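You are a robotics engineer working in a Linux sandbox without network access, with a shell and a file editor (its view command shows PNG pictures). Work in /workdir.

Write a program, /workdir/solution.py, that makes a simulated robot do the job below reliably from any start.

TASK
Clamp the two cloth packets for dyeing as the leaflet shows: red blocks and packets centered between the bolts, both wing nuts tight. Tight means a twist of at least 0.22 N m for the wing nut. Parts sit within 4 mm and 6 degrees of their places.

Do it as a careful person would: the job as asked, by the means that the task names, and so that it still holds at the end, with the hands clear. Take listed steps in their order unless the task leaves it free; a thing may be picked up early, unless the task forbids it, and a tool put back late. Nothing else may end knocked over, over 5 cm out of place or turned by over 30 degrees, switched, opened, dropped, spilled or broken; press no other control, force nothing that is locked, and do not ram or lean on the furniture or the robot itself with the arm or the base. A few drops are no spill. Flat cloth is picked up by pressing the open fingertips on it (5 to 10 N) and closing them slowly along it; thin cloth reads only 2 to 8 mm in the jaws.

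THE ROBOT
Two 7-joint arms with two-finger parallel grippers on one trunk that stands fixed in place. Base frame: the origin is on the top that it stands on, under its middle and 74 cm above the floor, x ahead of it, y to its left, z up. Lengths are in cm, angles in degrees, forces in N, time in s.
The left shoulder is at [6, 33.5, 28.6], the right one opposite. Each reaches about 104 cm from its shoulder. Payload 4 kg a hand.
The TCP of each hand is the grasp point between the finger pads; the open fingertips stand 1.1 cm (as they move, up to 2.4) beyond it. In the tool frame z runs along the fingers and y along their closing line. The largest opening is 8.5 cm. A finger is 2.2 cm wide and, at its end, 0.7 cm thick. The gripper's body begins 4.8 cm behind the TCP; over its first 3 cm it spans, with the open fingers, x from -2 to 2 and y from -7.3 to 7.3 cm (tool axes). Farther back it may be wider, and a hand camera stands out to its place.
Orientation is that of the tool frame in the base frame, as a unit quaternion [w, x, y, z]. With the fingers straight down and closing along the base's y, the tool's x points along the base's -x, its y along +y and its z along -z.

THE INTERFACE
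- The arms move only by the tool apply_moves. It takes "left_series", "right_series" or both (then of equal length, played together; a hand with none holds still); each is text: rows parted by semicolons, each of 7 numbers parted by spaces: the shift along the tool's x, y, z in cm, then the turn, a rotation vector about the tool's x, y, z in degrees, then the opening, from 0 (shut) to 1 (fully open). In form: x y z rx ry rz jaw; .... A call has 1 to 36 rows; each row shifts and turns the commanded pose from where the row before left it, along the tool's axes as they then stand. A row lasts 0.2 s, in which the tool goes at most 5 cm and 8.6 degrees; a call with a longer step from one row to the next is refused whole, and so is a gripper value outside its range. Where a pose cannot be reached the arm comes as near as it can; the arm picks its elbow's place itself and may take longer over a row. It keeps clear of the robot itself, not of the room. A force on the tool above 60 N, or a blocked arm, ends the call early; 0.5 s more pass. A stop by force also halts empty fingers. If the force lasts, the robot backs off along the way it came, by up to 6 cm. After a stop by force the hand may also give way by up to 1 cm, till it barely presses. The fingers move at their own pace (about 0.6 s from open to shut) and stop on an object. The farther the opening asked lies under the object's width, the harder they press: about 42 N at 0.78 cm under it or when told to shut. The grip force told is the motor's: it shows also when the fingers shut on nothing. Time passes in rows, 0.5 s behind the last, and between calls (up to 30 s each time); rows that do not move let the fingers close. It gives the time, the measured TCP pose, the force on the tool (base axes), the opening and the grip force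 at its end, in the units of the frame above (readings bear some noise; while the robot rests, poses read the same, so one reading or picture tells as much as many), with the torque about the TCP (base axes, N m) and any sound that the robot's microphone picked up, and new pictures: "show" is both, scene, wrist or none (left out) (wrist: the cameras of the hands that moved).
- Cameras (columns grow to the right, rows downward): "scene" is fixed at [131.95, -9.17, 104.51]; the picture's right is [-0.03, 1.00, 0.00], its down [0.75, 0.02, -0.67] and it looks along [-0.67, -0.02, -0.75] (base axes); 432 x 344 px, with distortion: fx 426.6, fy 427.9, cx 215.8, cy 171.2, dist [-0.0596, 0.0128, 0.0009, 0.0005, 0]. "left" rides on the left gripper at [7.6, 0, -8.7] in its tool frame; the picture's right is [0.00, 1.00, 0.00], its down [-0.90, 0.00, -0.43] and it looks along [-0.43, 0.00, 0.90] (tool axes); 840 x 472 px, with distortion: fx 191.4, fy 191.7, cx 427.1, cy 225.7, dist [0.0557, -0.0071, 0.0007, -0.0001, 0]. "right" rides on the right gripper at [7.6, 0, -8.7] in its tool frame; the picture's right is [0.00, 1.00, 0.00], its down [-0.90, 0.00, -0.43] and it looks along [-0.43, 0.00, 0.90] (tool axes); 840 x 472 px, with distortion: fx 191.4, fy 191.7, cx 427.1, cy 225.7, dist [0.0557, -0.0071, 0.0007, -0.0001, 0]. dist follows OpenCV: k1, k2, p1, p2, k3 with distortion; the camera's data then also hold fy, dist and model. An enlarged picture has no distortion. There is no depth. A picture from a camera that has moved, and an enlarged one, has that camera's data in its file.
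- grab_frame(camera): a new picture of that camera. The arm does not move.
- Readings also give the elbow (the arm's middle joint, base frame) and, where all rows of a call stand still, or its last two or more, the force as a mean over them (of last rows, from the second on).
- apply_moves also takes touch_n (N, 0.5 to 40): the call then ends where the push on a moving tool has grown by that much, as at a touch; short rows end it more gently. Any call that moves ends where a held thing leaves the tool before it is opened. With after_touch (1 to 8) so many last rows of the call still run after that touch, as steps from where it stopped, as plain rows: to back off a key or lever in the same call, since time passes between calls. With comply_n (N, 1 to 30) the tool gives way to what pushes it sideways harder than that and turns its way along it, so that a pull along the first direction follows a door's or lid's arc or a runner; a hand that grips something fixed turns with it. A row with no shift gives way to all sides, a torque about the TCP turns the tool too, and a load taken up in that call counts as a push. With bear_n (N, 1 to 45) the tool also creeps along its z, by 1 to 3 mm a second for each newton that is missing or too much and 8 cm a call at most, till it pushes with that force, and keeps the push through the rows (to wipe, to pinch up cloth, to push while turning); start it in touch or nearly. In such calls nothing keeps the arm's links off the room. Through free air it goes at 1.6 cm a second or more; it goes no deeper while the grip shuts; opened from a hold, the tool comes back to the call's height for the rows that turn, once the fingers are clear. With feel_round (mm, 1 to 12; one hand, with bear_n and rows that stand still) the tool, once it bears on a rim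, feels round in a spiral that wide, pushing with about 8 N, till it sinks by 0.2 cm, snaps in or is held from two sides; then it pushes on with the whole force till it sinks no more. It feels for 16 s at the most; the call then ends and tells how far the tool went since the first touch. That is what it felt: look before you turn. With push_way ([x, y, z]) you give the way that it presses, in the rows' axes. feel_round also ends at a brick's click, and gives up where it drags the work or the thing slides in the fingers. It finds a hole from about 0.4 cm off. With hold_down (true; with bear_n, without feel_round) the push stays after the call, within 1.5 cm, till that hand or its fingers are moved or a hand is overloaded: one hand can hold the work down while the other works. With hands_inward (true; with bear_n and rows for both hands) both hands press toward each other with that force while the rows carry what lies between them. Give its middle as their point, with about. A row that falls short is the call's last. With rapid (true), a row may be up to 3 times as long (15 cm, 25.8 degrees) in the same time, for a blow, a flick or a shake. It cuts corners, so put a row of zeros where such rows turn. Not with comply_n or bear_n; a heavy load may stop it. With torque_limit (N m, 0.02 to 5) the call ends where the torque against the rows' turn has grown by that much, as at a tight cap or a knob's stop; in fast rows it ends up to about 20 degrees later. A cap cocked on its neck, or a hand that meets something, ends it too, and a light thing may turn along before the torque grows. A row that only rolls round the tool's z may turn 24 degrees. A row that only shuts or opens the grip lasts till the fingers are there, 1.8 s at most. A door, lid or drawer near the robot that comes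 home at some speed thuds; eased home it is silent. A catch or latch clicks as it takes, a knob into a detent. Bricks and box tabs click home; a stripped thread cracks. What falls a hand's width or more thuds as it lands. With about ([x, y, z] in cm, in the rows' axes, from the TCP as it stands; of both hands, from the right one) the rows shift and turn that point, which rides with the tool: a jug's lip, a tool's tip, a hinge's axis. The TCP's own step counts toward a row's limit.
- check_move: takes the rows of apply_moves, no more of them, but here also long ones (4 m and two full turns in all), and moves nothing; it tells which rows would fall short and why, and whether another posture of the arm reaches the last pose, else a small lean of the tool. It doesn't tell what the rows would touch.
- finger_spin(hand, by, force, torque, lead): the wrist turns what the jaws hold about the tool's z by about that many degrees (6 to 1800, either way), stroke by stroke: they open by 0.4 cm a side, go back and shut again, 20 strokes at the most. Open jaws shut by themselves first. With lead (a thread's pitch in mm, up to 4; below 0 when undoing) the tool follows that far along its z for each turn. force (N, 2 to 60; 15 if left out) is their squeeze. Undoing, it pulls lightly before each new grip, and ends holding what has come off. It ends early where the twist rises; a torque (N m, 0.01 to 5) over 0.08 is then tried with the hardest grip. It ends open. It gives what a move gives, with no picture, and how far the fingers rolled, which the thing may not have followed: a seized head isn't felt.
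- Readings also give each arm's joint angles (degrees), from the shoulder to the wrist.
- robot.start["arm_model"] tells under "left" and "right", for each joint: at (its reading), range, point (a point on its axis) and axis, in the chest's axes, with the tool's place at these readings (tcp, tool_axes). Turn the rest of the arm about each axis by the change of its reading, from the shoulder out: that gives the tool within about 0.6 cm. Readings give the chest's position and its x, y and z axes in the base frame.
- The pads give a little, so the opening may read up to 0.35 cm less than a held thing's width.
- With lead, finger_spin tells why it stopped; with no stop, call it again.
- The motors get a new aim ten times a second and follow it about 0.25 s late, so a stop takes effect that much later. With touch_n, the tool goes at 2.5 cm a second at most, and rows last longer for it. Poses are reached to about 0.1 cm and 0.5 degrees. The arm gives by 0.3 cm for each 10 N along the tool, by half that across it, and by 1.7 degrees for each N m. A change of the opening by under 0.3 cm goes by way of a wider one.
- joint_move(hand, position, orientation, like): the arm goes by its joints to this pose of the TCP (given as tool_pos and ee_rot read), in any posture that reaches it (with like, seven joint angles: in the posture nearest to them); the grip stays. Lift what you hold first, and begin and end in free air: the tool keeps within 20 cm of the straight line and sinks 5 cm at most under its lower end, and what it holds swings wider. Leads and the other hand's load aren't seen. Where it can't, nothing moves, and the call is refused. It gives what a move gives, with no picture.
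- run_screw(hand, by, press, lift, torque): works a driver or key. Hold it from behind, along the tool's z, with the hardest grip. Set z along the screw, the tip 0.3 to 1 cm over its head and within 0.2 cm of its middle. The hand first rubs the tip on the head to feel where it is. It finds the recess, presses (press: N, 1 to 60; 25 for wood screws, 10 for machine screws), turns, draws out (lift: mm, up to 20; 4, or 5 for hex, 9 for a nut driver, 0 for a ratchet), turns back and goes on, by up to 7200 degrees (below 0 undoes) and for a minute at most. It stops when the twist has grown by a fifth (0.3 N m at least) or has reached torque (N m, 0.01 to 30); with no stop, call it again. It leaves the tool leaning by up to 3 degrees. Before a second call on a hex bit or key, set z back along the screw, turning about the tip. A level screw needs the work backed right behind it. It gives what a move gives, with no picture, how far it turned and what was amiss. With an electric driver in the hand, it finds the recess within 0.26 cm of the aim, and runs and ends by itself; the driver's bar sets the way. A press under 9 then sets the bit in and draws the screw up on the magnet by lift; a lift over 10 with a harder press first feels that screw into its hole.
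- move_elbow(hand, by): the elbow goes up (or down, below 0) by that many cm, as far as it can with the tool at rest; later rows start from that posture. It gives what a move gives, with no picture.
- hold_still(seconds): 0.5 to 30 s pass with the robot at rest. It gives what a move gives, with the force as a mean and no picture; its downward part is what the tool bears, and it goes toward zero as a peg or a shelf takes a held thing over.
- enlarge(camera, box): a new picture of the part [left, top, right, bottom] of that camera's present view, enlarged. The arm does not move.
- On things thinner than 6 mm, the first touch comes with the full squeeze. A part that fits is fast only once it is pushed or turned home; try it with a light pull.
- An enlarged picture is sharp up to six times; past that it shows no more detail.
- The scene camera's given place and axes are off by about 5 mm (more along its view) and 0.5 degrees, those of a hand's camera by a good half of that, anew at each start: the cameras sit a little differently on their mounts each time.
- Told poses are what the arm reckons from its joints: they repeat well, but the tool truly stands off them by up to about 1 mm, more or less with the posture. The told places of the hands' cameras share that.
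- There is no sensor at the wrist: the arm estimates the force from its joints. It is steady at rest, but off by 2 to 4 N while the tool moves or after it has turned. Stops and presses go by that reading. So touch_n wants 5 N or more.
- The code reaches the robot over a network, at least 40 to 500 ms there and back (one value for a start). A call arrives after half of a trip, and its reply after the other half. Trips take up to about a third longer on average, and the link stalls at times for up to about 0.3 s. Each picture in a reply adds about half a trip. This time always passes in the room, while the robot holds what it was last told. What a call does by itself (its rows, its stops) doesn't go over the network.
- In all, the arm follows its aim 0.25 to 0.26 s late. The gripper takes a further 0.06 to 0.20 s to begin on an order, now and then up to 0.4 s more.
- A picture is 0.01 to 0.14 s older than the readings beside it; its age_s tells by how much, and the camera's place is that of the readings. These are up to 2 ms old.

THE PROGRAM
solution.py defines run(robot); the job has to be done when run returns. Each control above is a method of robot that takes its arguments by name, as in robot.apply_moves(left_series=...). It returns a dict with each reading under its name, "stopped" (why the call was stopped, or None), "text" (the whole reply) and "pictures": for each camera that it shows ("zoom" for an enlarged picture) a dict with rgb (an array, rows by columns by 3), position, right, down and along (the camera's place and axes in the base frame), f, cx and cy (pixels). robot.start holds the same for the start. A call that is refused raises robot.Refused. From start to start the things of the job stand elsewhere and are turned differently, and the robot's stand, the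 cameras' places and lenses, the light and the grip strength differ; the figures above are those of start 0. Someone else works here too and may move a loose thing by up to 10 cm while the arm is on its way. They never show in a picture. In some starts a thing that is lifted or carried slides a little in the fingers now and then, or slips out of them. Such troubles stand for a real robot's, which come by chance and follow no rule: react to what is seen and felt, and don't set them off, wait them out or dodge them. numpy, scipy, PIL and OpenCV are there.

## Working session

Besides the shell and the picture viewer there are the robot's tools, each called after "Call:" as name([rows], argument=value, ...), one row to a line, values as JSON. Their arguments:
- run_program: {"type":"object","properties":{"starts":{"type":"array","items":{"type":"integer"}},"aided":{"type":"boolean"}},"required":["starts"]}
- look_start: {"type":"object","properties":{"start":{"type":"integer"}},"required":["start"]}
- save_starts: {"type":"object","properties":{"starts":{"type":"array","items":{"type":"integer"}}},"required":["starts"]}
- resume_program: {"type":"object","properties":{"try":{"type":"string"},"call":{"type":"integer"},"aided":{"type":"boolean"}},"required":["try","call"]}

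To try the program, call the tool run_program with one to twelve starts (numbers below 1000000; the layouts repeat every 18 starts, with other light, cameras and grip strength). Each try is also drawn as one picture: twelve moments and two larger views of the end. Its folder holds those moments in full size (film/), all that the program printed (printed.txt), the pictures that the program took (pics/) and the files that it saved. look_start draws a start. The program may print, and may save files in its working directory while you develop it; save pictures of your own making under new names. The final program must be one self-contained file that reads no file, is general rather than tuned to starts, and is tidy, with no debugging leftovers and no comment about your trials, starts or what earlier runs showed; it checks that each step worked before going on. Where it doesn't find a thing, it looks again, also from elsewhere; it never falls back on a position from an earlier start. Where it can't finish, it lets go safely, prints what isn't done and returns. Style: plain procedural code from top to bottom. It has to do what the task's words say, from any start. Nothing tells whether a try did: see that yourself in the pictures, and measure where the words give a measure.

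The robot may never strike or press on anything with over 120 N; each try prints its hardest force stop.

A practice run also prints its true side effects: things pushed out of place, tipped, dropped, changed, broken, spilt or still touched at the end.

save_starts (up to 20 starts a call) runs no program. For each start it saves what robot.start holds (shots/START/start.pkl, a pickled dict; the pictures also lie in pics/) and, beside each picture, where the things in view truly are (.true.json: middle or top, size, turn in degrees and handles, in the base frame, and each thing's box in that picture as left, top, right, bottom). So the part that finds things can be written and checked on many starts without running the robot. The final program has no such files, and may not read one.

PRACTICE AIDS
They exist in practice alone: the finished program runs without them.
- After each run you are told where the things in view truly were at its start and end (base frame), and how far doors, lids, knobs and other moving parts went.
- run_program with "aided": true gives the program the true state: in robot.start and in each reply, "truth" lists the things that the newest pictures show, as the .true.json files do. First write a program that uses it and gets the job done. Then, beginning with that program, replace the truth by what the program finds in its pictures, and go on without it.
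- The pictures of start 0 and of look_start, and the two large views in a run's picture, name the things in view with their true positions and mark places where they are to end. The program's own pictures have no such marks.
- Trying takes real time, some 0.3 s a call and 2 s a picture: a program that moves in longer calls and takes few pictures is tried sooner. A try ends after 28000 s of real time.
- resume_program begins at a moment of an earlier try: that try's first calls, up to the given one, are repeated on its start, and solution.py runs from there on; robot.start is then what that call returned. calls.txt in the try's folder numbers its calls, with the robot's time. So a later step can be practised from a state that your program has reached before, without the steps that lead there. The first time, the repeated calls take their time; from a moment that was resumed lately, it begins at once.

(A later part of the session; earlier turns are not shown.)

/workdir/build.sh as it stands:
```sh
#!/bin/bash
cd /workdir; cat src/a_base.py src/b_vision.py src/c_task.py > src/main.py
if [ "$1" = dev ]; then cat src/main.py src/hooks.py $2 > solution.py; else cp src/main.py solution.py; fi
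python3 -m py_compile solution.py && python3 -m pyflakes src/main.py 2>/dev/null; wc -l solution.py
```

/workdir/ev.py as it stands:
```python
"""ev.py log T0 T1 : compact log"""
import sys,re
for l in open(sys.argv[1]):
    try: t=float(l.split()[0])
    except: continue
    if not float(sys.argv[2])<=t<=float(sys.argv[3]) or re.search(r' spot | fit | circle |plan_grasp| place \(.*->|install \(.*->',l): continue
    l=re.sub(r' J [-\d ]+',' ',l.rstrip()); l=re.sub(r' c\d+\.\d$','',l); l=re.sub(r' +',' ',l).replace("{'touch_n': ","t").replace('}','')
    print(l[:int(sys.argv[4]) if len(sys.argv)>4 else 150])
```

```bash
cd /workdir; sed -n 1,370p src/c_task.py
```

```text
# ---------------------------------------------------------------- finding the clamp and the parts

def best_hand(part, goal):
    """The hand that reaches the part and its goal best; the working one if both do."""
    def cost(hand):
        there = spare_reach(hand, at_height(part, 7.5) @ FINGERS_DOWN)
        back = spare_reach(hand, at_height(goal, CRUISE) @ FINGERS_DOWN)
        return max(0, 1 - there) + 8 * (back < 1) + 0.5 * (hand not in state['working'])
    return min(HANDS, key=cost)


def over(hand, pose, angle, back, z=CRUISE):
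    """The tool pose with this heading that stands back from the pose, but not behind the mat."""
    frame = upright([*pose[:2, 3], z], angle) @ shift(-back)
    if state['mat'] is not None:
        behind = max(0.0, between(state['mat'], frame)[1, 3] - MAT_HALF[1])
        frame = shift(*-behind * state['mat'][:3, 1]) @ frame
    return within_reach(hand, frame @ FINGERS_DOWN)


def crosswise(hand):
    """The heading across the clamp's base that points away from the hand's shoulder."""
    away = outward(hand, state['base'])
    return away + wrap(heading(state['base']) + 90 - away, 180)


def overviews(middle):
    """Pictures of the table from high over several places."""
    for along, turn in (0, 0), (20, 0), (-20, 0), (10, 70), (-10, -70):
        place = middle @ shift(along)
        hand = best_hand(place, place)
        away = outward(hand, place)
        travel(hand, over(hand, place, away + wrap(heading(middle) + 90 - away, 180) + turn, 0, HIGH - 4))
        yield look(hand)


def surveys(middle):
    """Pictures of the table, one after another: from where the cameras are, then from elsewhere."""
    for camera in sorted(state['working']) + ['scene']:
        yield look(camera)
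    yield from overviews(middle)


def bolt_end(view, side, reach):
    """The pose of a bolt's end, or of the bore of the nut on it, or None."""
    if side in state['nuts']:
        return find_circle(view, on_base(side * BOLT_X, state['nuts'][side] + KIT['nut'][3]), HOLE_RADIUS['nut'], reach)
    if side not in state['washers']:
        return find_circle(view, on_base(side * BOLT_X, BOLT_TOP), BOLT_END_RADIUS, reach)
    # The steel end barely shows against the steel washer, so the washer leads the way.
    washer = find_circle(view, on_base(side * BOLT_X, BAR_TOP + 0.1), KIT['washer'][2] / 2, reach)
    if washer is None:
        return None
    end = find_circle(view, at_height(washer, BOLT_TOP), BOLT_END_RADIUS, 0.1)
    return end if end is not None and apart(end, washer) < 0.13 else at_height(washer, BOLT_TOP)


def fix_bolt(view, side):
    """Shifts the base's pose to where one bolt shows. Returns whether it does."""
    end = bolt_end(view, side, 0.8)
    if end is not None:
        state['base'] = shift(*(end - on_base(side * BOLT_X, 0))[:2, 3]) @ state['base']
    return end is not None


def fix_base(view, reach=0.8):
    """Takes the base's pose from its two bolts. Returns whether both show where they should."""
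    ends = [bolt_end(view, side, reach) for side in (1, -1)]
    if ends[0] is None or ends[1] is None or abs(apart(*ends) - 2 * BOLT_X) > 0.4 * reach:
        return False
    state['base'] = upright([*(ends[0][:2, 3] + ends[1][:2, 3]) / 2, MAT_TOP], bearing(ends[1], ends[0]))
    return True


def adopt_base(view, near, half):
    """Takes the base's pose from its outline, if the picture shows it. Each bolt keeps its side."""
    for rough in spot(view, 'base', near, half)[:1]:
        pose = measure(view, 'base', rough)
        pose = rough if pose is None else pose
        state['base'] = upright(pose[:3, 3], heading(near) + wrap(heading(pose) - heading(near), 180))
        return True
    return False


def view_base(hand, turn=0, margin=1.0):
    """A picture of the clamp from above."""
    travel(hand, over(hand, state['base'], crosswise(hand) + turn, 5))
    ends = box(on_base(0, BOLT_TOP), BOLT_X + margin + 1, margin + 1)
    return look_at(hand, np.vstack([box(state['base'], 11 + margin, 4.5 + margin, 0, 2.2), ends]))


def sight_base(hand):
    """Looks down on the clamp and renews its pose; looks round for it if it has been moved."""
    view = view_base(hand)
    if fix_base(view):
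        return view
    last = state['base']
    for survey in surveys(last):
        if adopt_base(survey, last, 20):
            view = view_base(hand, margin=3)
            if adopt_base(view, state['base'], 3) and fix_base(view):
                return view
    state['base'] = last
    raise RuntimeError('the bolts are not to be seen')


def calibrate(hand):
    """Finds how the hand's camera truly sits, from three views of the ring and the bolts' ends."""
    marks = np.array([[0, 0, BASE_TOP], [BOLT_X, 0, BOLT_TOP], [-BOLT_X, 0, BOLT_TOP]]) - [0, 0, MAT_TOP]
    sightings = []
    for turn in 55, 0, -55, -25, 25:
        view = view_base(hand, turn, margin=1.5 if sightings else 3.5)
        if not adopt_base(view, state['base'], 4):
            return False
        circles = [find_circle(view, on_base(0, BASE_TOP), RING_RADIUS, 1.2), bolt_end(view, 1, 1.2), bolt_end(view, -1, 1.2)]
        sightings += [(view, mark, project(view, found[:3, 3])) for mark, found in zip(marks, circles) if found is not None]
        if len(sightings) < 9:
            continue
        give, start = np.array([0.4, 0.4, 0.4, 0.4, 0.4, 0.4, 2, 2, 5]), state['base']

        def misses(values):
            mount, (x, y, angle) = shift(*(values * give)[:6]), (values * give)[6:]
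            errors = []
            for seen, mark, pixel in sightings:
                point = transform(start @ shift(x, y, rz=angle), mark)
                scale = np.linalg.norm(point - seen['told'][:3, 3]) / seen['f']
                errors += list((project(dict(seen, pose=seen['told'] @ mount), point) - pixel) * scale)
            return np.array(errors)

        rough = least_squares(lambda values: np.r_[misses(values) / 0.02, values], np.zeros(9), loss='soft_l1').x
        best = least_squares(lambda values: np.r_[misses(values) / 0.02, values], rough, loss='cauchy').x
        if (np.abs(misses(best)) < 0.05).sum() >= 17:
            state['mount'][hand] = shift(*(best * give)[:6])
            x, y, angle = (best * give)[6:]
            state['base'] = start @ shift(x, y, rz=angle)
            return True
    return False


def find_base():
    """Finds the clamp's base and calibrates the cameras of both hands on it."""
    middle = upright([52, 0, MAT_TOP], 90)
    waiting = list(HANDS)
    for view in surveys(middle):
        if adopt_base(view, middle, 40):
            while waiting and calibrate(waiting[0]):
                waiting.pop(0)
            if not waiting:
                return
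    raise RuntimeError('the base of the clamp is not to be found')


def find_mat():
    """Finds the mat's middle and axes, with y toward the robot, where the leaflet stands."""
    points = grid(upright(state['base'][:3, 3]), 60, 0.4)
    for view in overviews(state['base']):
        mask = cv2.morphologyEx(np.uint8(sample(view['mat'], project(view, points)) > 0.5), cv2.MORPH_OPEN, np.ones((4, 4)))
        count, labels, sizes, _ = cv2.connectedComponentsWithStats(mask)
        patches = [index for index in range(1, count) if sizes[index, -1] > sizes[1:, -1].max() / 4]
        if patches:
            middle, sides, angle = cv2.minAreaRect(np.float32(points[np.isin(labels, patches)][:, :2]))
            if np.abs(np.sort(sides)[::-1] - 2 * MAT_HALF).max() < 5:
                mat = upright([*middle, MAT_TOP], angle + 90 * (sides[0] < sides[1]))
                state['mat'] = mat @ shift(rz=180 * (mat[:2, 1] @ middle > 0))
                return
    raise RuntimeError('the mat is not to be found')


def on_stick(view, washer):
    """Whether wood shows right beside the washer."""
    beside = transform(washer, [circle(radius) for radius in (1.5, 1.7, 1.9)])
    return sample(view['wood'], project(view, beside)).mean() > 0.06


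def examine(hand, kind, guess):
    """Looks straight down on a loose part. Returns its kind as it lies, its pose and the picture, or None."""
    _, length, width, _ = KIT[kind]
    for _ in range(2):
        away = outward(hand, guess)
        angle = away if kind in ROUND else away + wrap(heading(guess) + 90 * (kind == 'bar') - away, 180)
        travel(hand, over(hand, guess, angle, CAMERA_X))
        view = look_at(hand, box(guess, length / 2 + 5, width / 2 + 5))
        roughs = sorted(spot(view, kind, guess, 4, loose=True), key=lambda pose: apart(pose, guess))
        for rough, shape in itertools.product(roughs, ('fallen nut', kind) if kind == 'nut' else [kind]):
            rough = at_height(rough, MAT_TOP if off_mat(rough[:3, 3]) < 1 else 0)
            if kind == 'washer' and on_stick(view, rough):
                rough = at_height(rough, STICK_TOP)
            part = measure(view, shape, rough)
            if part is not None:
                break
        else:
            return None
        if apart(part, guess) < 2.5:
            break
        guess = part
    return shape, part, view


def guesses(kind):
    """Rough poses of a loose part from one picture after another. Those beside the mat come last."""
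    beside = []
    for view in surveys(state['mat']):
        roughs = spot(view, kind, state['mat'], 52, loose=True)
        yield from [rough for rough in roughs if off_mat(rough[:3, 3]) < 0][:2]
        beside += [rough for rough in roughs if off_mat(rough[:3, 3]) >= 0 and all(apart(rough, other) > 4 for other in beside)]
    yield from beside


def find_loose(kind, goal, guess):
    """Finds a part on the table. Returns the hand for it and what examine tells of it."""
    for rough in itertools.chain([] if guess is None else [guess], guesses(kind)):
        hand = best_hand(rough, goal)
        found = examine(hand, kind, rough)
        if found:
            return (hand, *found)
    raise LookupError('no %s is to be found' % kind)


def find_on_clamp(hand, kind, level, side):
    """The pose of the part on the clamp, or None if it is not there."""
    if side:
        for _ in range(2):
            bolt = on_base(side * BOLT_X, BOLT_TOP)
            travel(hand, over(hand, bolt, outward(hand, bolt), CAMERA_X))
            view = look_at(hand, box(bolt, 4.5, 4.5))
            part = measure(view, kind, at_height(bolt, level), 3.5 if kind == 'washer' else 0.9)
            if part is not None:
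                return part if kind == 'nut' else upright(part[:3, 3], bearing(bolt, part))
            sight_base(hand)
            if apart(bolt, on_base(side * BOLT_X, 0)) < 0.5:
                break
        return None
    view = sight_base(hand)
    if kind == 'bar':
        pose, share = fit(view, 'rgb', bodies(kind), holes(kind), on_base(0, level), (0.2, 0.2, 0, 0, 0, 2), (0.4, 0.2))
        return pose if share > 0.4 else None
    for rough in spot(view, kind, on_base(0, level), 5):
        part = measure(view, kind, rough)
        if part is not None:
            return part
    return None


# ---------------------------------------------------------------- picking and placing

def clearance(pose, width):
    """How far the hand at this pose, with what it holds, stays from the clamp and the leaflet."""
    balls = [(0, side * y, z, radius) for side in (-1, 1) for y, z, radius in
             ((width / 2 + 0.6, -0.5, 1.2), (width / 2 + 1.3, -3.2, 1.8), (4.7, -8, 2.1))]
    balls += [(0, 0, -8.5, 3.8), (CAMERA_X, 0, -10, 3.0), (0, 0, -15, 4.6), (0, 0, -22, 4.6), (0, 0, -WRIST_TO_TCP, 6)]
    if state['held']:
        kind, held = state['held']
        underside = itertools.product(np.linspace(-0.5, 0.5, 15) * KIT[kind][1], (-width / 2, 0, width / 2), [0])
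        balls += [(*point, 0) for point in transform(held, list(underside))]
    middles, radii = transform(pose, np.array(balls)[:, :3]), np.array(balls)[:, 3]
    x, y, z = transform(np.linalg.inv(at_height(state['base'], 0)), middles).T
    blocks = [(abs(x) - 11, abs(y) - 4.5, z - BASE_TOP),
              (abs(x) - (10.2 if state['top'] > 10 else 5.2), abs(y) - 2.6, z - state['top']),
              (abs(abs(x) - BOLT_X) - 0.4, abs(y) - 0.4, z - BOLT_TOP)]
    gaps = [np.linalg.norm(np.maximum(block, 0), axis=0) for block in blocks]
    gaps.append(0.9 * (MAT_HALF[1] + 2.5 - transform(np.linalg.inv(state['mat']), middles)[:, 1]) + 0.43 * z)
    return (np.min(gaps, axis=0) - radii).min()


def lies_flat(kind, part):
    return kind == 'washer' and abs(part[2, 3] - STICK_TOP) > 0.1


def plan_grasp(hand, kind, part, view):
    """The best tool pose and opening to take the part: in reach, clear of its neighbours, upright."""
    _, length, width, _ = KIT[kind]
    wide = width + (2.0 if length > 3 else 1.6)
    tips = part[2, 3] + {'bar': 0.05, 'washer': -0.6, 'fallen nut': 0.0}.get(kind, 0.2)
    turns = {'block': range(0, 360, 15), 'nut': (-FLAT_ANGLE, 180 - FLAT_ANGLE)}.get(kind, (0, 180))
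    alongs = (0, -1.5, 1.5, -3, 3) if kind == 'bar' else (0,)
    leans = list(itertools.product((0, -6, 6, -12, 12, -20, 20, -30, 30), (0, -4, 4, -8, 8)))
    if lies_flat(kind, part):
        # Level fingertips ride over a washer that lies flat; the corners of leaning ones catch it.
        wide, tips, turns, alongs, leans = width + 0.6, part[2, 3] + 0.3, range(0, 360, 15), (-0.75,), [(8, 0)]
    elif kind == 'washer':
        part = upright(part[:3, 3], heading(state['mat']) + 90)
    elif kind == 'block' and view is None:
        part = upright(part[:3, 3], heading(state['base']))
    x, y = np.meshgrid(np.linspace(-1.4, 1.4, 9), np.linspace(width / 2 + 0.45, wide / 2 + 1.1, 7))
    fingers = np.vstack([np.dstack([x, side * y, 0 * x]) for side in (-1, 1)])
    if view is not None:
        ground = view['mat'] if part[2, 3] else view['white']
        taken = cv2.morphologyEx(1 - ground, cv2.MORPH_OPEN, np.ones((5, 5)))
    options = []
    for turn, along in itertools.product(turns, alongs):
        frame = part @ shift(rz=turn) @ shift(along)
        cost = abs(along) + abs(swing(hand, frame)) / 90 + 50 * (abs(swing(hand, frame)) > 150)
        cost += 4 * (kind == 'fallen nut' and turn != 0)
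        if view is not None:
            cost += 40 * sample(taken, project(view, transform(frame, fingers))).mean()
        for pitch, roll in leans:
            drop = 1.1 * np.sin(np.radians(abs(pitch))) + width / 2 * np.sin(np.radians(abs(roll)))
            pose = at_height(frame, tips + 0.7 * drop + 0.5) @ shift(rx=roll, ry=pitch) @ FINGERS_DOWN @ shift(z=0.5 - tip_depth(width))
            short = max(0, -spare_reach(hand, shift(z=3.5) @ pose))
            tight = max(0, 0.3 - clearance(pose, wide)) if view is not None else max(0, abs(wrap(turn, 180)) - 1)
            options.append((cost + abs(pitch) / 4 + abs(roll) / 2 + 3 * bool(pitch or roll) + 30 * short + 20 * tight, pose))
    return min(options, key=lambda option: option[0])[1], wide


def pick(hand, kind, part, view):
    """Takes the part. Returns its pose in the tool's frame."""
    _, length, width, height = KIT[kind]
    grasp, wide = plan_grasp(hand, kind, part, view)
    hover = shift(z=3.5) @ grasp
    travel(hand, hover, wide)
    check = measure(look_at(hand, box(part, length / 2 + 2, width / 2 + 2, 0, height)), kind, part)
    if check is None or apart(check, part) > 0.6:
        raise RuntimeError('the %s is no longer where it was' % kind)
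    settle(hand, hover, 0.08 if length < 3 else 0.15)
    lower(hand, tool(hand)[2, 3] - grasp[2, 3], 8, stride=0.4)
    if tool(hand)[2, 3] > grasp[2, 3] + 0.45:
        raise RuntimeError('the fingers met something beside the %s' % kind)
    if lies_flat(kind, part):
        lower(hand, 0.9, 5)
    set_opening(hand, width - 0.38 if lies_flat(kind, part) else 0)
    if not width - 0.26 < opening(hand) < width + 0.6:
        raise RuntimeError('the fingers did not close well on the %s' % kind)
    x, _, z = between(tool(hand), part)[:3, 3]
    lean = numbers(FINGERS_DOWN @ between(grasp, upright(part[:3, 3], heading(grasp))))[4]
    turn = {'nut': FLAT_ANGLE, 'fallen nut': 180 * (grasp[:3, 0] @ part[:3, 0] < 0)}.get(kind, 0)
    held = shift(x, 0, z) @ FINGERS_DOWN @ shift(ry=lean) @ shift(rz=turn)
    if lower(hand, -0.9, 10, stride=0.4):
        raise RuntimeError('the %s does not come free' % kind)
    state['held'] = (kind, held)
    move(hand, within_reach(hand, shift(z=max(1.6, 4 - part[2, 3])) @ state['aim'][hand]), stride=1.5)
    return held


def release(hand, width):
    set_opening(hand, width)
    state['held'] = None


def free_place(hand):
    """A pose for the held part on a free piece of the mat, within easy reach."""
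    kind, held = state['held']
    move(hand, way_up(hand, CRUISE), stride=3)
    start = tool(hand) @ held
    view = look(hand)
    points = grid(upright(state['base'][:3, 3]), 40, 0.5)
    free = cv2.morphologyEx(sample(view['mat'], project(view, points)), cv2.MORPH_CLOSE, np.ones((2, 2), np.uint8))
    local = transform(np.linalg.inv(state['base']), points)
    far = [np.linalg.norm(points[..., :2] - state['shoulder'][name][:2], axis=2) for name in (hand, *HANDS)]
    cost = (0.1 * np.linalg.norm(points - start[:3, 3], axis=2) + 3 * np.maximum(0, far[0] - 68)
            + 0.3 * np.maximum(0, np.maximum(*far[1:]) - 68) + 0.5 * np.maximum(0, 45 - far[0]))
    cost += 3 * np.maximum(0, np.minimum(19 - abs(local[..., 0]), 11 - abs(local[..., 1])))
    options = []
    for turn in (0,) if kind in ROUND else (0, -15, 15, -30, 30, -45, 45):
        total = cost + abs(turn) / 30 + 100 * (1 - mean_under(free, footprint(kind, heading(start) + turn, 0.5) < 3))
        index = np.unravel_index(total.argmin(), total.shape)
        options.append((total[index], upright(points[index], heading(start) + turn)))
    return min(options, key=lambda option: option[0])[1]


def set_down(hand):
    """Lays the held part on a free piece of the mat and returns that place."""
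    kind, held = state['held']
    place = free_place(hand)
    travel(hand, shift(z=3) @ place @ np.linalg.inv(held))
    lower(hand, 3.6, 6, stride=0.2)
    release(hand, KIT[kind][2] + 2)
    move(hand, way_up(hand, CRUISE))
    return place
```

```bash
cd /workdir; sed -n 371,723p src/c_task.py; cat src/hooks.py; cat mkexp.py; cat dev/e1.py
```

```text
def stand_up(hand):
    """Sets the held fallen nut down, tipped so far that it drops onto its hub. Returns that place.

    Where the hand's camera would come to lie underneath, the nut is only turned for a better hold.
    """
    held = state['held'][1]
    place = free_place(hand)
    tipped = shift(z=1.6) @ shift(ry=-TIPPING * (held[0, 0] > 0)) @ shift(z=-0.8) @ np.linalg.inv(held)

    def cost(pose):
        wrist = apart(pose @ shift(z=-WRIST_TO_TCP), upright(state['shoulder'][hand]))
        return 20 * max(0, 3 - clearance(pose, 6)) + max(0, 38 - wrist) + abs(abs(swing(hand, pose)) - 70) / 15

    pose = min((place @ shift(rz=turn) @ tipped for turn in range(0, 360, 10)), key=cost)
    level = upright([*pose[:2, 3], CRUISE], heading(pose)) @ FINGERS_DOWN
    travel(hand, level)
    move(hand, at_height(pose, CRUISE), shift(z=2.5) @ pose, stride=3)
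    lower(hand, 3.2, 5)
    release(hand, KIT['fallen nut'][2] + 2)
    move(hand, pose @ shift(z=-3), at_height(pose @ shift(z=-3), CRUISE), level, stride=3)
    return place


def let_go():
    """Frees the working hand after a mishap and lifts it clear. Returns where it laid a part."""
    laid = None
    for hand in sorted(state['working']):
        if state['held'] and opening(hand) > 0.5:
            laid = set_down(hand)
        elif state['jaw'][hand] < 2.2:
            release(hand, opening(hand) + 1.5)
        state['held'] = None
        move(hand, way_up(hand, CRUISE))
    return laid


def carry(hand, goal, side):
    """Takes the held part low to the clamp's side, and from there no higher than needed to the goal."""
    def free(poses):
        return list(itertools.takewhile(lambda pose: clearance(pose, opening(hand)) > 0.9, poses))

    corner = state['aim'][hand]
    x, y, _ = between(state['base'], corner)[:3, 3]
    if abs(x) > 12 or abs(y) > 6:
        beside = goal.copy()
        beside[:3, 3] = *transform(state['base'], [side * BOLT_X, np.sign(y) * 10.5, 0])[:2], corner[2, 3]
        corner = ([corner] + free(line(hand, corner, within_reach(hand, beside), 2)))[-1]
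    for z in np.arange(max(goal[2, 3], corner[2, 3]), CRUISE + 2):
        raised = [within_reach(hand, at_height(pose, z)) for pose in (corner, goal)]
        way = line(hand, *raised, 1.5)
        if len(free(way)) == len(way):
            break
    move(hand, corner, *raised, goal, stride=3)


def seat(hand, held, goal):
    """Lowers the held part onto the goal from just over whatever it has to pass."""
    kind = state['held'][0]
    start = at_height(goal, BOLT_TOP + 0.6 if kind in HOLE_RADIUS else goal[2, 3] + 1.4) @ np.linalg.inv(held)
    move(hand, shift(z=0.6) @ start, start, stride=2)
    for _ in range(2):
        settle(hand, start, 0.045 if kind in HOLE_RADIUS else 0.07)
        lower(hand, (tool(hand) @ held)[2, 3] - goal[2, 3] + 0.6, 8 if kind == 'bar' else 6)
        if (tool(hand) @ held)[2, 3] < goal[2, 3] + 0.6:
            return
        move(hand, start, stride=1)
    raise RuntimeError('the %s does not go down to its place' % kind)


def place(hand, kind, level, side):
    """Brings the held part to its place on the clamp and lets go once it rests there."""
    _, length, width, height = KIT[kind]
    away = outward(hand, on_base(side * BOLT_X, level))
    angle = away + wrap(heading(state['base']) - away, 180)
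    near = 1 if abs(wrap(angle - heading(state['base']))) < 90 else -1
    aside = shift(y=4 * near * np.sign(between(state['base'], tool(hand))[1, 3]) * (kind == 'bar'))
    if side:
        angle, near, aside = away + (125 + FLAT_ANGLE) * (kind == 'nut'), side, shift(-4, 1.5 * (kind == 'nut'))
    clear = BOLT_TOP + 1.2 if kind in HOLE_RADIUS else level + 2
    held = state['held'][1]
    carry(hand, within_reach(hand, upright(on_base(side * BOLT_X, clear)[:3, 3], angle) @ aside @ np.linalg.inv(held)), side)

    pose = tool(hand) @ held
    view = look_at(hand, np.vstack([box(pose, max(length / 2, 2) + 0.8, width / 2 + 0.6, -0.5, height + 1),
                                    box(on_base(near * BOLT_X, BOLT_TOP), 1.3, 1.3)]))
    pose = measure_held(view, kind, pose) if abs(opening(hand) - width) < 0.3 else None
    if pose is None:
        raise RuntimeError('the %s has shifted in the fingers' % kind)
    held = between(tool(hand), pose)
    state['held'] = (kind, held)
    if tilt(held) > {'nut': 6, 'washer': 40}.get(kind, 15):
        raise RuntimeError('the %s sits askew in the fingers' % kind)
    if not fix_bolt(view, near):
        raise RuntimeError('the bolt is no longer where it was')
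    if tilt(held) < 3 or side:
        held = shift(*held[:3, 3]) @ FINGERS_DOWN @ shift(rz=heading(FINGERS_DOWN @ held))

    seat(hand, held, upright(on_base(side * BOLT_X, level)[:3, 3], angle))
    if kind == 'nut':
        start_nut(hand, held)
    release(hand, NUT_OPENING if kind == 'nut' else width + 1.4)


def in_place(kind, part, goal):
    turned = kind not in ROUND and abs(wrap(heading(part) - heading(goal), 180)) > 3
    return not turned and apart(part, goal) < {'washer': 0.35, 'nut': 0.5}.get(kind, 0.22)


def install(kind, level, side, carried=False):
    """Fetches one part and puts it in its place, till a look at the clamp shows it there."""
    guess, offered = None, False
    for _ in range(14):
        try:
            goal, shape, part, view = on_base(side * BOLT_X, level), kind, None, None
            if carried:
                hand = best_hand(goal, goal)
                part = find_on_clamp(hand, kind, level, side)
                goal, carried = on_base(side * BOLT_X, level), False
            if part is None:
                if kind == 'bar' and offered:
                    install(*UNDER_BAR, carried=True)
                hand, shape, part, view = find_loose(kind, goal, guess)
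            elif in_place(kind, part, goal):
                return
            if kind == 'bar':
                sight_base(hand)
            held = pick(hand, shape, part, view)
            askew = (tilt(held) > 2 and kind != 'washer') or opening(hand) > KIT[kind][2] + 0.15
            if shape == 'fallen nut':
                guess = stand_up(hand)
            elif askew or spare_reach(hand, at_height(goal, CRUISE) @ FINGERS_DOWN) < 0:
                guess = set_down(hand)
            else:
                carried, offered, guess = True, True, None
                place(hand, kind, level, side)
        except (RuntimeError, state['robot'].Refused) as trouble:
            print('Trying again:', trouble)
            guess = let_go()
    raise RuntimeError('the %s could not be put in its place' % kind)


# ---------------------------------------------------------------- the wing nuts

def rolls(pose, angle, stride, width):
    """A course that rolls the hand about its own axis; above 0 it screws a nut down."""
    turns = np.linspace(0, angle, int(abs(angle) / stride - 1e-6) + 2)[1:]
    return [(pose @ shift(rz=turn), width) for turn in turns]


def start_nut(hand, held):
    """Turns the held nut about its own axis, pressing lightly, so that the thread takes it."""
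    axis, height = shift(*held[:2, 3]), tool(hand)[2, 3]
    course = [(pose @ np.linalg.inv(axis), 0) for pose, _ in rolls(state['aim'][hand] @ axis, 250, 8, 0)]
    if play(hand, course, bear_n=4) or tool(hand)[2, 3] < height - 0.5:
        raise RuntimeError('the nut does not start on its bolt')


def reach_nut(hand, side):
    """Brings the open hand round the nut on this bolt."""
    rough = on_base(side * BOLT_X, state['nuts'][side])
    travel(hand, over(hand, rough, outward(hand, rough), CAMERA_X))
    above = look_at(hand, box(rough, 3, 3, 1, 1))
    nut = measure(above, 'nut', rough)
    if nut is None:
        raise RuntimeError('a nut does not show on its bolt')
    middle = outward(hand, nut) + 20
    angle = middle + wrap(heading(nut) - FLAT_ANGLE - middle, 180)
    travel(hand, over(hand, nut, angle, 0, CRUISE - 1), NUT_OPENING)

    # The rays from two places meet at the bore. Its height only checks the count of the turns.
    bore = nut @ shift(z=KIT['nut'][3])
    aside = look_at(hand, box(bore, 2, 2))
    second = find_circle(aside, bore, HOLE_RADIUS['nut'], 0.6)
    if second is None:
        raise RuntimeError('a nut does not show on its bolt')
    eyes = [view['pose'][:3, 3] for view in (above, aside)]
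    rays = [found[:3, 3] - eye for found, eye in zip((bore, second), eyes)]
    shares = np.linalg.lstsq(np.column_stack([rays[0], -rays[1]]), eyes[1] - eyes[0], rcond=None)[0]
    x, y, z = (eyes[0] + shares[0] * rays[0] + eyes[1] + shares[1] * rays[1]) / 2 - [0, 0, KIT['nut'][3]]
    if abs(z - state['nuts'][side]) > 0.22:
        state['nuts'][side] = np.clip(z, NUT_LOW, BOLT_TOP)
    state['base'] = shift(*[x, y] - rough[:2, 3]) @ state['base']

    grasp = upright([x, y, state['nuts'][side] + 0.4 + tip_depth(KIT['nut'][2])], angle) @ FINGERS_DOWN
    settle(hand, at_height(grasp, CRUISE - 1), 0.1)
    if lower(hand, tool(hand)[2, 3] - grasp[2, 3], 8, stride=0.4) and tool(hand)[2, 3] > grasp[2, 3] + 0.3:
        raise RuntimeError('the fingers met something beside a nut')
    settle(hand, grasp, 0.07)


def grip_nut(hand, width):
    """Shuts the fingers round the nut's hub to this width, half a turn further back if the wrist has run out."""
    aim, course = state['aim'][hand], []
    if swing(hand, aim) < -75:
        course = [(aim, NUT_OPENING)] + rolls(aim, -180, 22.5, NUT_OPENING)
        aim = course[-1][0]
        course.append((aim, NUT_OPENING))
    if play(hand, course + [(aim, width)]) or not 1.2 < opening(hand) < max(width, KIT['nut'][2]) + 0.4:
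        raise RuntimeError('the fingers did not close well on a nut')


def run_down(side):
    """Spins the nut down till it is just over its washer, counting the turns.

    The fingers stay ajar and only push the wings round; a firm grip would drag the loose clamp about.
    """
    bolt = on_base(side * BOLT_X, BOLT_TOP)
    hand = best_hand(bolt, bolt)
    for _ in range(4):
        reach_nut(hand, side)
        angle = (state['nuts'][side] - NUT_LOW) / PITCH * 360
        if angle < 10:
            return
        while angle > 5:
            grip_nut(hand, NUT_AJAR)
            aim = state['aim'][hand]
            stroke = min(angle, swing(hand, aim) + 90)
            lowered = aim @ shift(z=PITCH * stroke / 360)
            if play(hand, [(lowered, NUT_AJAR)] + rolls(lowered, stroke, 20, NUT_AJAR)):
                raise RuntimeError('a nut does not turn freely')
            state['nuts'][side] -= PITCH * stroke / 360
            angle -= stroke
        release(hand, NUT_OPENING)
    raise RuntimeError('a nut does not run down its bolt')


def torque(hand):
    """The torque about the vertical that the tool bears at rest."""
    return np.mean([call('hold_still', seconds=0.5)[hand + '_wrist_torque'][2] for _ in range(2)])


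def hold_base(hand, side):
    """Presses the loose base down at one end. The hand leans away from the bar and from the other arm."""
    sight_base(hand)
    end, nut = on_base(side * 9.8, BASE_TOP + 0.7), on_base(-side * BOLT_X, 0)
    end = end @ shift(rz=90 if between(state['mat'], end)[1, 1] < 0 else -90)
    far, near = (end @ shift(way * 3.8) @ shift(ry=lean) @ shift(-way * 1.1, 0, tip_depth(0)) @ FINGERS_DOWN
                 for way, lean in ((1, 20), (-1, -35)))
    shoulder = upright(state['shoulder'][hand])
    pose = far if apart(end, shoulder) < apart(nut, shoulder) and spare_reach(hand, far) > 2 else near
    travel(hand, pose @ shift(z=-3), 0)
    move(hand, pose, stride=1.5)
    lower(hand, 1.2, 6, stride=0.2)
    downward = [round(float(value), 3) for value in -tool(hand)[2, :3]]
    play(hand, [(state['aim'][hand], 0)] * 5, bear_n=12, push_way=downward, hold_down=True)
    if abs(tool(hand)[2, 3] - pose[2, 3] + 0.7) > 0.45:
        raise RuntimeError('the fingers do not rest on the base')


def turn_nut(hand, side, most):
    """Turns the nut in steps, by this angle at the most. Returns whether it is tight.

    The torque reading drifts as the wrist turns, so the twist is taken from how far the reading
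    falls when the fingers open.
    """
    reach_nut(hand, side)
    step = 15
    while step > 0:
        grip_nut(hand, 0)
        stopped = play(hand, rolls(state['aim'][hand], step, 2.5, 0), torque_limit=TWIST_LIMIT)
        held = torque(hand)
        set_opening(hand, NUT_OPENING)
        twist = held - torque(hand)
        if twist > (TWIST / 2 if stopped else TWIST):
            return True
        most -= step
        step = min(most, 20 if twist > 0.15 else 35)
    return False


def tighten(side, most):
    """Turns one nut while the other hand holds the base. Returns whether it is tight."""
    hand, helper = HANDS if on_base(side, 0)[1, 3] > state['base'][1, 3] else HANDS[::-1]
    try:
        hold_base(helper, -side)
        state['working'].discard(helper)
        return turn_nut(hand, side, most)
    finally:
        state['working'].add(helper)
        move(helper, shift(z=0.8) @ state['aim'][helper] @ shift(z=-3), stride=1.5)
        let_go()


def keep_trying(step, *arguments):
    for _ in range(3):
        try:
            return step(*arguments)
        except (RuntimeError, state['robot'].Refused) as trouble:
            print('Trying again:', trouble)
            let_go()
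            sight_base(best_hand(state['base'], state['base']))
    return step(*arguments)


def tighten_both():
    """Turns the nuts in turn till one after the other proves tight.

    Neither may run far ahead: a tilted bar squeezes the upper block out of its place.
    """
    other_tight = False
    for index, side in enumerate((-1, 1) * 8):
        tight = keep_trying(tighten, side, 120 if index else 60)
        if tight and other_tight:
            return
        other_tight = tight
    raise RuntimeError('the nuts do not come tight')


# ---------------------------------------------------------------- the job

def begin(robot):
    start = robot.start
    state.clear()
    state.update(robot=robot, now=dict(start), working=set(HANDS), held=None, base=None, mat=None, top=BASE_TOP,
                 washers=set(), nuts={}, aim={}, jaw={}, shoulder={}, wrist_way={}, lens={}, mount={}, mat_tone={})
    for hand in HANDS:
        arm = start['arm_model'][hand]
        state['shoulder'][hand] = np.add(start['chest position'], np.dot(arm['point'][1], start['chest axes']))
        state['wrist_way'][hand] = -np.sign(np.dot(arm['axis'][6], arm['tool_axes'][2]))
        state['aim'][hand], state['jaw'][hand], state['mount'][hand] = tool(hand), FULL_OPENING, np.eye(4)
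        view = as_view(start['pictures'][hand], hand)
        state['lens'][hand] = dict(view, in_tool=between(tool(hand), view['told']))


def run(robot):
    begin(robot)
    to_do = [kind for kind, _, _ in STEPS] + ['tightening the nuts']
    try:
        for hand in HANDS:
            park(hand)
        find_base()
        find_mat()
        for kind, level, side in STEPS:
            install(kind, level, side)
            state['top'] = max(state['top'], level + KIT[kind][3])
            if kind == 'washer':
                state['washers'].add(side)
            if kind == 'nut':
                state['nuts'][side] = NUT_STARTED
                keep_trying(run_down, side)
            to_do.pop(0)
        tighten_both()
        print('Done: the packets are clamped and both wing nuts are tight.')
    except (RuntimeError, LookupError, robot.Refused) as trouble:
        print('Gave up: %s. Not done: %s.' % (trouble, ', '.join(to_do)))
    try:
        let_go()
        for hand in sorted(state['working']):
            park(hand)
    except (RuntimeError, robot.Refused) as trouble:
        print('The hands could not be taken clear:', trouble)


# ======== development hooks (not in the final program)
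import pickle as _pk, time as _time, traceback as _tb
_LOG = open('log.txt', 'w')
_REC = []
np.set_printoptions(precision=2, suppress=True, linewidth=200)
def _log(*a):
    print('%6.1f' % state.get('now', {}).get('t', 0), *a, file=_LOG, flush=True)
def _fmt(v):
    if isinstance(v, np.ndarray) and v.shape == (4, 4):
        if v[2, 2] < 0: n = numbers(v @ FINGERS_DOWN); return 'D[%.2f %.2f %.2f|h%.1f t%.1f]' % (*v[:3, 3], heading(v), tilt(v))
        return '[%.2f %.2f %.2f|h%.1f t%.1f]' % (*v[:3, 3], heading(v), tilt(v))
    if isinstance(v, dict): return 'view%s' % v.get('n', '')
    if isinstance(v, (list, tuple)): return '(' + ' '.join(_fmt(x) for x in v) + ')'
    if isinstance(v, np.ndarray) and v.size > 8: return 'arr'
    if isinstance(v, float): return '%.2f' % v
    return str(v)
_NAMES = {'block': 'resist block', 'white packet': 'cloth packet', 'yellow packet': 'cloth packet', 'bar': 'clamp bar', 'washer': 'steel washer', 'nut': 'wing nut', 'fallen nut': 'wing nut', 'base': 'clamp base'}
def _true(kind, near):
    T = [t for t in state['now'].get('truth') or [] if t['name'] == _NAMES[kind]]
    if not T or near is None: return ''
    t = min(T, key=lambda t: np.linalg.norm(np.array(t['centre']) - near[:3, 3]))
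    return 'TRUE %s y%s t%s z%s' % (t['centre'], t['yaw'], t['tilt'], t['foot_top_z'][0])
_N = [0]
_call0 = call
_prev = {}
def call(name, **a):
    r = _call0(name, **a); _N[0] += 1
    for h in HANDS:
        if h + '_series' in a:
            _log('   #%d' % _N[0], h[0], len(a[h + '_series'].split(';')), {k: v for k, v in a.items() if 'series' not in k} or '', _fmt(tool(h)), 'w', r[h + '_grip_width'], 'F', r[h + '_force'], 'Tz', r[h + '_wrist_torque'][2], 'J', ' '.join('%.0f' % j for j in r[h + '_joint angles']), (r['stopped'] or '')[:150],
                 [l for l in r['text'].split('\n') if not l.startswith(('left', 'right', 'chest', 't:', 'stopped'))] or '')
    if name == 'joint_move': _log('   #%d JOINT' % _N[0], a['hand'], _fmt(tool(a['hand'])), r[a['hand'] + '_joint angles'], r['stopped'])
    if r.get('truth'):
        s = sorted((t['name'][-6:], *t['centre'], t.get('yaw'), t.get('tilt')) for t in r['truth'] if t['name'] in _NAMES.values())
        ch = [x for x in s if x not in _prev]
        _prev.update({x: 1 for x in s})
        if ch: _log('        truth', ' '.join('%s(%s %s %s y%s t%s)' % x for x in ch))
    return r
_as_view0 = as_view
def as_view(picture, camera):
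    v = _as_view0(picture, camera); v['n'] = _N[0]
    _REC.append(dict(n=_N[0], camera=camera, pic={k: x for k, x in picture.items() if k != 'rgb'}, now={k: x for k, x in state['now'].items() if k not in ('pictures', 'text', 'arm_model')},
                     st=_pk.dumps({k: state[k] for k in ('base', 'mat', 'top', 'nuts', 'washers', 'held', 'mount', 'mat_tone', 'shoulder')})))
    return v
def _wrap(name):
    f = globals()[name]
    def g(*a, **k):
        t0 = _time.process_time()
        if name in ('install', 'run_down', 'tighten', 'set_down', 'place', 'let_go', 'calibrate', 'park'): _log('==', name, _fmt(a))
        r = f(*a, **k)
        x = ''
        if name == 'measure': x = _true(a[1], r if r is not None else a[2])
        if name == 'measure_held': x = 'cm' + ('d ' + str(numbers(between(a[2], r))) if r is not None else '') + ' ' + _true(a[1], a[2])
        if name in ('fix_base', 'fix_bolt', 'calibrate', 'sight_bolt'): x = _fmt(state['base']) + ' ' + _true('base', state['base'])
        if name == 'reach_nut': x = str(state['nuts'])
        if name == 'find_mat': x = _fmt(state['mat'])
        if name == 'calibrate': x += str(numbers(state['mount'][a[0]]))
        if name == 'fit':
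            if a[2]: _log('      fit', a[1], 'share %.2f' % r[1])
        elif name == 'find_circle': _log('      circle', _fmt(a[0]), a[2], _fmt(r))
        else: _log(name, _fmt(a), '->', _fmt(r), x, 'c%.1f' % (_time.process_time() - t0))
        return r
    globals()[name] = g
for _n in 'install run_down tighten set_down stand_up place let_go calibrate measure measure_held fix_base fix_bolt find_mat fit find_circle spot plan_grasp pick reach_nut torque hold_base turn_nut find_on_clamp'.split(): _wrap(_n)
_print0 = print
def print(*a, **k):
    if 'file' not in k: _print0('%.0f' % state['now']['t'], *[str(x)[:110] for x in a]); _log('!!', *a)
    else: _print0(*a, **k)
_run0 = run
def run(robot):
    try: _run0(robot)
    except Exception:
        _log(_tb.format_exc()); _print0(_tb.format_exc()[-400:])
    _pk.dump(_REC, open('rec.pkl', 'wb'))
"""mkexp.py RUN CALL exp.py : solution.py that resumes with the state recorded at or before CALL"""
import sys,pickle,glob,base64,os
run,n,f=sys.argv[1],int(sys.argv[2]),sys.argv[3]
d=glob.glob(f'/workdir/runs/{run}*')[0];R=[r for r in pickle.load(open(d+'/rec.pkl','rb')) if r['n']<=n]
st=pickle.loads(R[-1]['st']); st.setdefault('washers',{1,-1} if st['top']>10.8 else set())
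s0=pickle.load(open('/workdir/shots/0/start.pkl','rb'))
import numpy as np
st['wrist_way']={h:-np.sign(np.dot(s0['arm_model'][h]['axis'][6],s0['arm_model'][h]['tool_axes'][2])) for h in ('left','right')}
os.system('/workdir/build.sh dev >/dev/null')
open('/workdir/solution.py','a').write(f'''
import base64
_ST=_pk.loads(base64.b64decode({base64.b64encode(pickle.dumps(st))!r}))
def resume(robot, hand):
    state.clear(); state.update(_ST)
    state.update(robot=robot, now=dict(robot.start), working={{hand}}, aim={{}}, jaw={{}}, lens={{}}, held=None)
    _N[0]={n}
    call('hold_still', seconds=0.5)
    for h in HANDS:
        v=look(h); state['lens'][h]=dict(v, in_tool=between(tool(h), v['told']))
        state['aim'][h], state['jaw'][h] = tool(h), opening(h)
def truth(kind, near):
    T=[t for t in state['now']['truth'] if t['name']==_NAMES[kind]]
    return min(T, key=lambda t: np.linalg.norm(np.array(t['centre'])-near[:3,3]))
'''+open(f).read()+'''
_run0 = experiment
''')
def experiment(robot):
    resume(robot,'left')
    state['top']=11.7+1.1; state['nuts'][1]=NUT_STARTED
    move('left', way_up('left',CRUISE))
    run_down(1)
    let_go()
    # knock the second nut over for practice
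    for k,(ang,z) in enumerate(((100,2.0),)):
        hand,shape,part,view=find_loose('nut',on_base(-8,11.7),None)
        held=pick(hand,shape,part,view); pl=free_place(hand)
        p=shift(z=2.0)@pl@shift(rz=-FLAT_ANGLE)@shift(z=1)@shift(rx=50)@shift(z=-1)@shift(rz=FLAT_ANGLE)@np.linalg.inv(held)
        travel(hand,shift(z=4)@p); move(hand,p); release(hand,5); move(hand,shift(z=5)@p)
        move(hand,upright([*p[:2,3],CRUISE],heading(p))@FINGERS_DOWN)
    _log('#### fallen', _N[0])
    install('nut',11.7,-1)
    state['nuts'][-1]=NUT_STARTED
    run_down(-1)
    tighten_both()
```

```bash
cd /workdir; python3 ev.py runs/025_start371/log.txt 440 500 170 | tail -60; echo; sed -n 225,240p runs/025_start371/calls.txt | cut -c1-150
```

```text
 443.7 #213 l 11 D[46.65 8.21 13.82|h58.5 t0.3] w 1.44 F [3.2, -2.7, 0.9] Tz 0.06 
 445.3 #214 l 4 D[46.58 8.33 13.81|h2.7 t0.3] w 1.44 F [-2.7, 1.7, 4.2] Tz 0.07 
 445.3 truth mp bar(46.6 0.4 9.9 y-93.0 t0) ng nut(46.8 8.4 12.0 y25.0 t0) washer(46.9 8.4 10.8 y131.0 t0)
 446.8 #215 l 2 D[46.65 8.22 13.80|h3.1 t0.3] w 5.37 F [-0.8, -0.3, 1.2] Tz -0.05 
 449.3 #216 l 9 D[40.05 12.21 17.91|h-31.7 t0.2] w 5.37 F [0.3, -2.9, 2.7] Tz 0.0 
 449.3 measure (view217 nut [46.59 8.28 11.06|h90.0 t0.0]) -> [46.74 8.37 11.06|h25.1 t0.0] TRUE [46.8, 8.4, 12.0] y25.0 t0 z10.9
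 451.9 #218 l 7 D[46.67 8.36 16.89|h2.7 t0.2] w 5.37 F [0.2, -0.7, 2.8] Tz 0.07 
 454.7 #220 l 8 t8 D[46.65 8.30 13.68|h2.6 t0.2] w 5.37 F [1.4, 0.5, -1.7] Tz 0.08 
 455.8 #221 l 1 D[46.72 8.36 13.73|h2.6 t0.2] w 5.37 F [0.6, 0.1, -0.8] Tz 0.02 
 455.8 reach_nut (left 1) -> 10.90 
 455.8 run_down (1) -> None 
 455.8 == install (nut 11.70 -1)
 459.1 #223 l 9 D[51.08 28.54 17.89|h-6.2 t0.3] w 5.37 F [0.2, -0.1, -2.3] Tz -0.08 
 459.1 measure (view224 nut [58.53 28.04 1.10|h0.0 t0.0]) -> [58.49 28.04 1.10|h-70.0 t0.0] TRUE [58.5, 28.0, 2.2] y110.0 t0 z1.1
 463.4 #225 l 15 D[58.38 27.99 7.10|h-92.3 t0.2] w 3.15 F [1.2, -1.7, -0.7] Tz -0.03 
 463.4 measure (view226 nut [58.49 28.04 1.10|h-70.0 t0.0]) -> [58.49 27.98 1.10|h-74.2 t0.0] TRUE [58.5, 28.0, 2.2] y110.0 t0 z1.1
 464.7 #227 l 1 D[58.52 28.02 7.22|h-92.3 t0.2] w 3.15 F [1.9, -1.1, -2.9] Tz 0.0 
 467.2 #228 l 9 t8 D[58.43 28.01 3.64|h-92.3 t0.0] w 3.15 F [0.2, 0.7, 1.3] Tz 0.06 
 468.7 #229 l 2 D[58.45 28.03 3.67|h-92.8 t0.0] w 1.44 F [0.8, 0.7, 0.0] Tz 0.04 
 470.1 #230 l 3 t10 D[58.53 27.98 4.62|h-92.8 t0.2] w 1.44 F [-0.3, 0.6, 1.0] Tz -0.1 
 470.1 truth ng nut(58.5 28.0 3.1 y110.0 t0)
 471.2 #231 l 2 D[58.45 28.02 7.49|h-92.8 t0.0] w 0.48 F [-0.9, -1.7, 2.3] Tz -0.22 
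 471.2 truth ng nut(57.5 28.4 2.5 y97.0 t14)
 471.2 pick (left nut [58.49 28.04 1.10|h-70.0 t0.0] view224) -> D[-0.01 0.00 2.57|h-22.5 t0.0] 
 471.2 == place (left nut 11.70 -1)
 472.3 #232 l 32 D[58.42 27.22 7.51|h-89.5 t0.2] w 0.0 F [-0.3, -0.8, 1.0] Tz -0.08 stopped in row 2 (left hand): the held thing left the tool; the commanded pose is now 
 472.3 truth ng nut(55.4 28.5 1.8 y76.0 t120)
 472.3 !! Trying again: a move was stopped: stopped in row 2 (left hand): the held thing left the tool; the commanded pose is now the measured one
 472.3 == let_go ()
 473.6 #233 l 2 D[58.45 27.39 7.47|h-89.4 t0.2] w 1.48 F [0.4, -0.2, 0.4] Tz 0.0 
 475.6 #234 l 3 D[58.47 27.39 17.95|h-89.4 t0.2] w 1.48 F [-1.7, -0.9, 0.5] Tz -0.11 
 475.6 let_go () -> None 
 478.5 #235 l 10 D[41.34 -1.99 17.90|h-45.3 t0.2] w 1.48 F [-1.4, 0.4, 0.2] Tz -0.11 
 478.5 measure (view236 nut [46.74 -7.63 11.70|h90.0 t0.0]) -> None TRUE [46.8, 8.4, 12.0] y25.0 t0 z10.9
 481.3 #237 l 8 D[41.76 0.55 17.92|h-0.2 t0.2] w 1.48 F [-3.2, 0.1, 1.0] Tz -0.09 
 481.3 fix_base (view238) -> False [46.74 0.37 1.10|h90.0 t0.0] TRUE [46.4, 0.4, 6.4] y87.0 t0 z1.1
 481.3 measure (view239 base [46.24 0.37 1.10|h90.0 t0.0]) -> [46.44 0.36 1.10|h87.6 t0.0] TRUE [46.4, 0.4, 6.4] y87.0 t0 z1.1
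 484.1 #240 l 3 D[41.47 0.74 17.89|h-2.2 t0.2] w 1.48 F [-2.0, 0.5, -0.1] Tz -0.08 
 484.1 measure (view241 base [46.19 0.36 1.10|h90.0 t0.0]) -> [46.39 0.34 1.10|h87.5 t0.0] TRUE [46.4, 0.4, 6.4] y87.0 t0 z1.1
 484.1 fix_base (view241) -> True [46.38 0.41 1.10|h87.6 t0.0] TRUE [46.4, 0.4, 6.4] y87.0 t0 z1.1
 487.2 #242 l 8 D[40.65 -1.95 17.89|h-45.6 t0.3] w 1.48 F [-1.9, 1.0, 1.7] Tz -0.09 
 487.2 measure (view243 nut [46.04 -7.59 11.70|h87.6 t0.0]) -> None TRUE [46.8, 8.4, 12.0] y25.0 t0 z10.9
 489.9 #244 l 8 D[41.37 0.83 17.89|h-2.4 t0.2] w 1.48 F [-0.9, 0.4, 2.0] Tz -0.1 
 489.9 fix_base (view245) -> True [46.35 0.41 1.10|h87.6 t0.0] TRUE [46.4, 0.4, 6.4] y87.0 t0 z1.1
 489.9 find_on_clamp (left nut 11.70 -1) -> None 
 493.9 #247 l 9 D[48.00 30.53 17.92|h-4.2 t0.0] w 1.48 F [-1.8, -0.1, -0.5] Tz 0.01 
 493.9 measure (view248 nut [55.73 28.54 1.10|h0.0 t0.0]) -> [55.39 28.49 1.10|h75.5 t0.0] TRUE [55.4, 28.5, 1.8] y76.0 t120 z0.6
 498.0 #249 l 11 D[55.45 28.67 7.28|h52.8 t0.1] w 3.18 F [-3.0, 1.3, 1.0] Tz -0.05 
 498.0 measure (view250 nut [55.39 28.49 1.10|h75.5 t0.0]) -> None TRUE [55.4, 28.5, 1.8] y76.0 t120 z0.6
 498.0 !! Trying again: the nut is no longer where it was
 498.0 == let_go ()

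225 463.4 s apply_moves
226 463.6 s enlarge
227 464.7 s apply_moves
228 467.2 s apply_moves
229 468.7 s apply_moves
230 470.1 s apply_moves
231 471.2 s apply_moves
232 472.3 s apply_moves
233 473.6 s apply_moves
234 475.6 s apply_moves
235 478.5 s apply_moves
236 478.8 s enlarge
237 481.3 s apply_moves
238 481.5 s enlarge
239 482.1 s grab_frame
240 484.1 s apply_moves
```

```bash
cd /workdir; grep -n 'wing nut\|ng nut(' runs/025_start374/log.txt | grep -n 't9[0-9]\|t8[0-9]' | head -5 | cut -c1-200; grep -n '!!' runs/025_start374/log.txt | head -20; grep -n '== install' runs/025_start374/log.txt; cat ev.py
```

```text
44:631: 497.7         truth ng nut(39.9 8.7 1.9 y-3.0 t90)
489: 400.0 !! Trying again: the nut is no longer where it was
503: 407.8 !! Trying again: the nut is no longer where it was
524: 416.4 !! Trying again: the nut is no longer where it was
556: 442.0 !! Trying again: the bolt is no longer where it was
677: 523.5 !! Trying again: the fingers met something beside the nut
701: 538.4 !! Trying again: the fingers met something beside the nut
720: 553.8 !! Trying again: the fingers met something beside the nut
738: 567.3 !! Trying again: the fingers met something beside the nut
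759: 585.1 !! Trying again: the fingers met something beside the nut
834: 638.3 !! Trying again: the fingers met something beside the nut
870: 654.0 !! Trying again: the fingers met something beside the nut
874: 655.4 !! Gave up: the nut could not be put in its place. Not done: nut, tightening the nuts.
63:  43.4 == install (block 3.30 0)
104:  70.6 == install (white packet 4.60 0)
144: 100.3 == install (yellow packet 6.20 0)
184: 129.6 == install (block 7.80 0)
225: 157.5 == install (bar 9.10 0)
278: 195.0 == install (washer 10.70 1)
326: 231.1 == install (washer 10.70 -1)
377: 264.0 == install (nut 11.70 1)
478: 389.3 == install (nut 11.70 -1)
"""ev.py log T0 T1 : compact log"""
import sys,re
for l in open(sys.argv[1]):
    try: t=float(l.split()[0])
    except: continue
    if not float(sys.argv[2])<=t<=float(sys.argv[3]) or re.search(r' spot | fit | circle |plan_grasp| place \(.*->|install \(.*->',l): continue
    l=re.sub(r' J [-\d ]+',' ',l.rstrip()); l=re.sub(r' c\d+\.\d$','',l); l=re.sub(r' +',' ',l).replace("{'touch_n': ","t").replace('}','')
    print(l[:int(sys.argv[4]) if len(sys.argv)>4 else 150])
```

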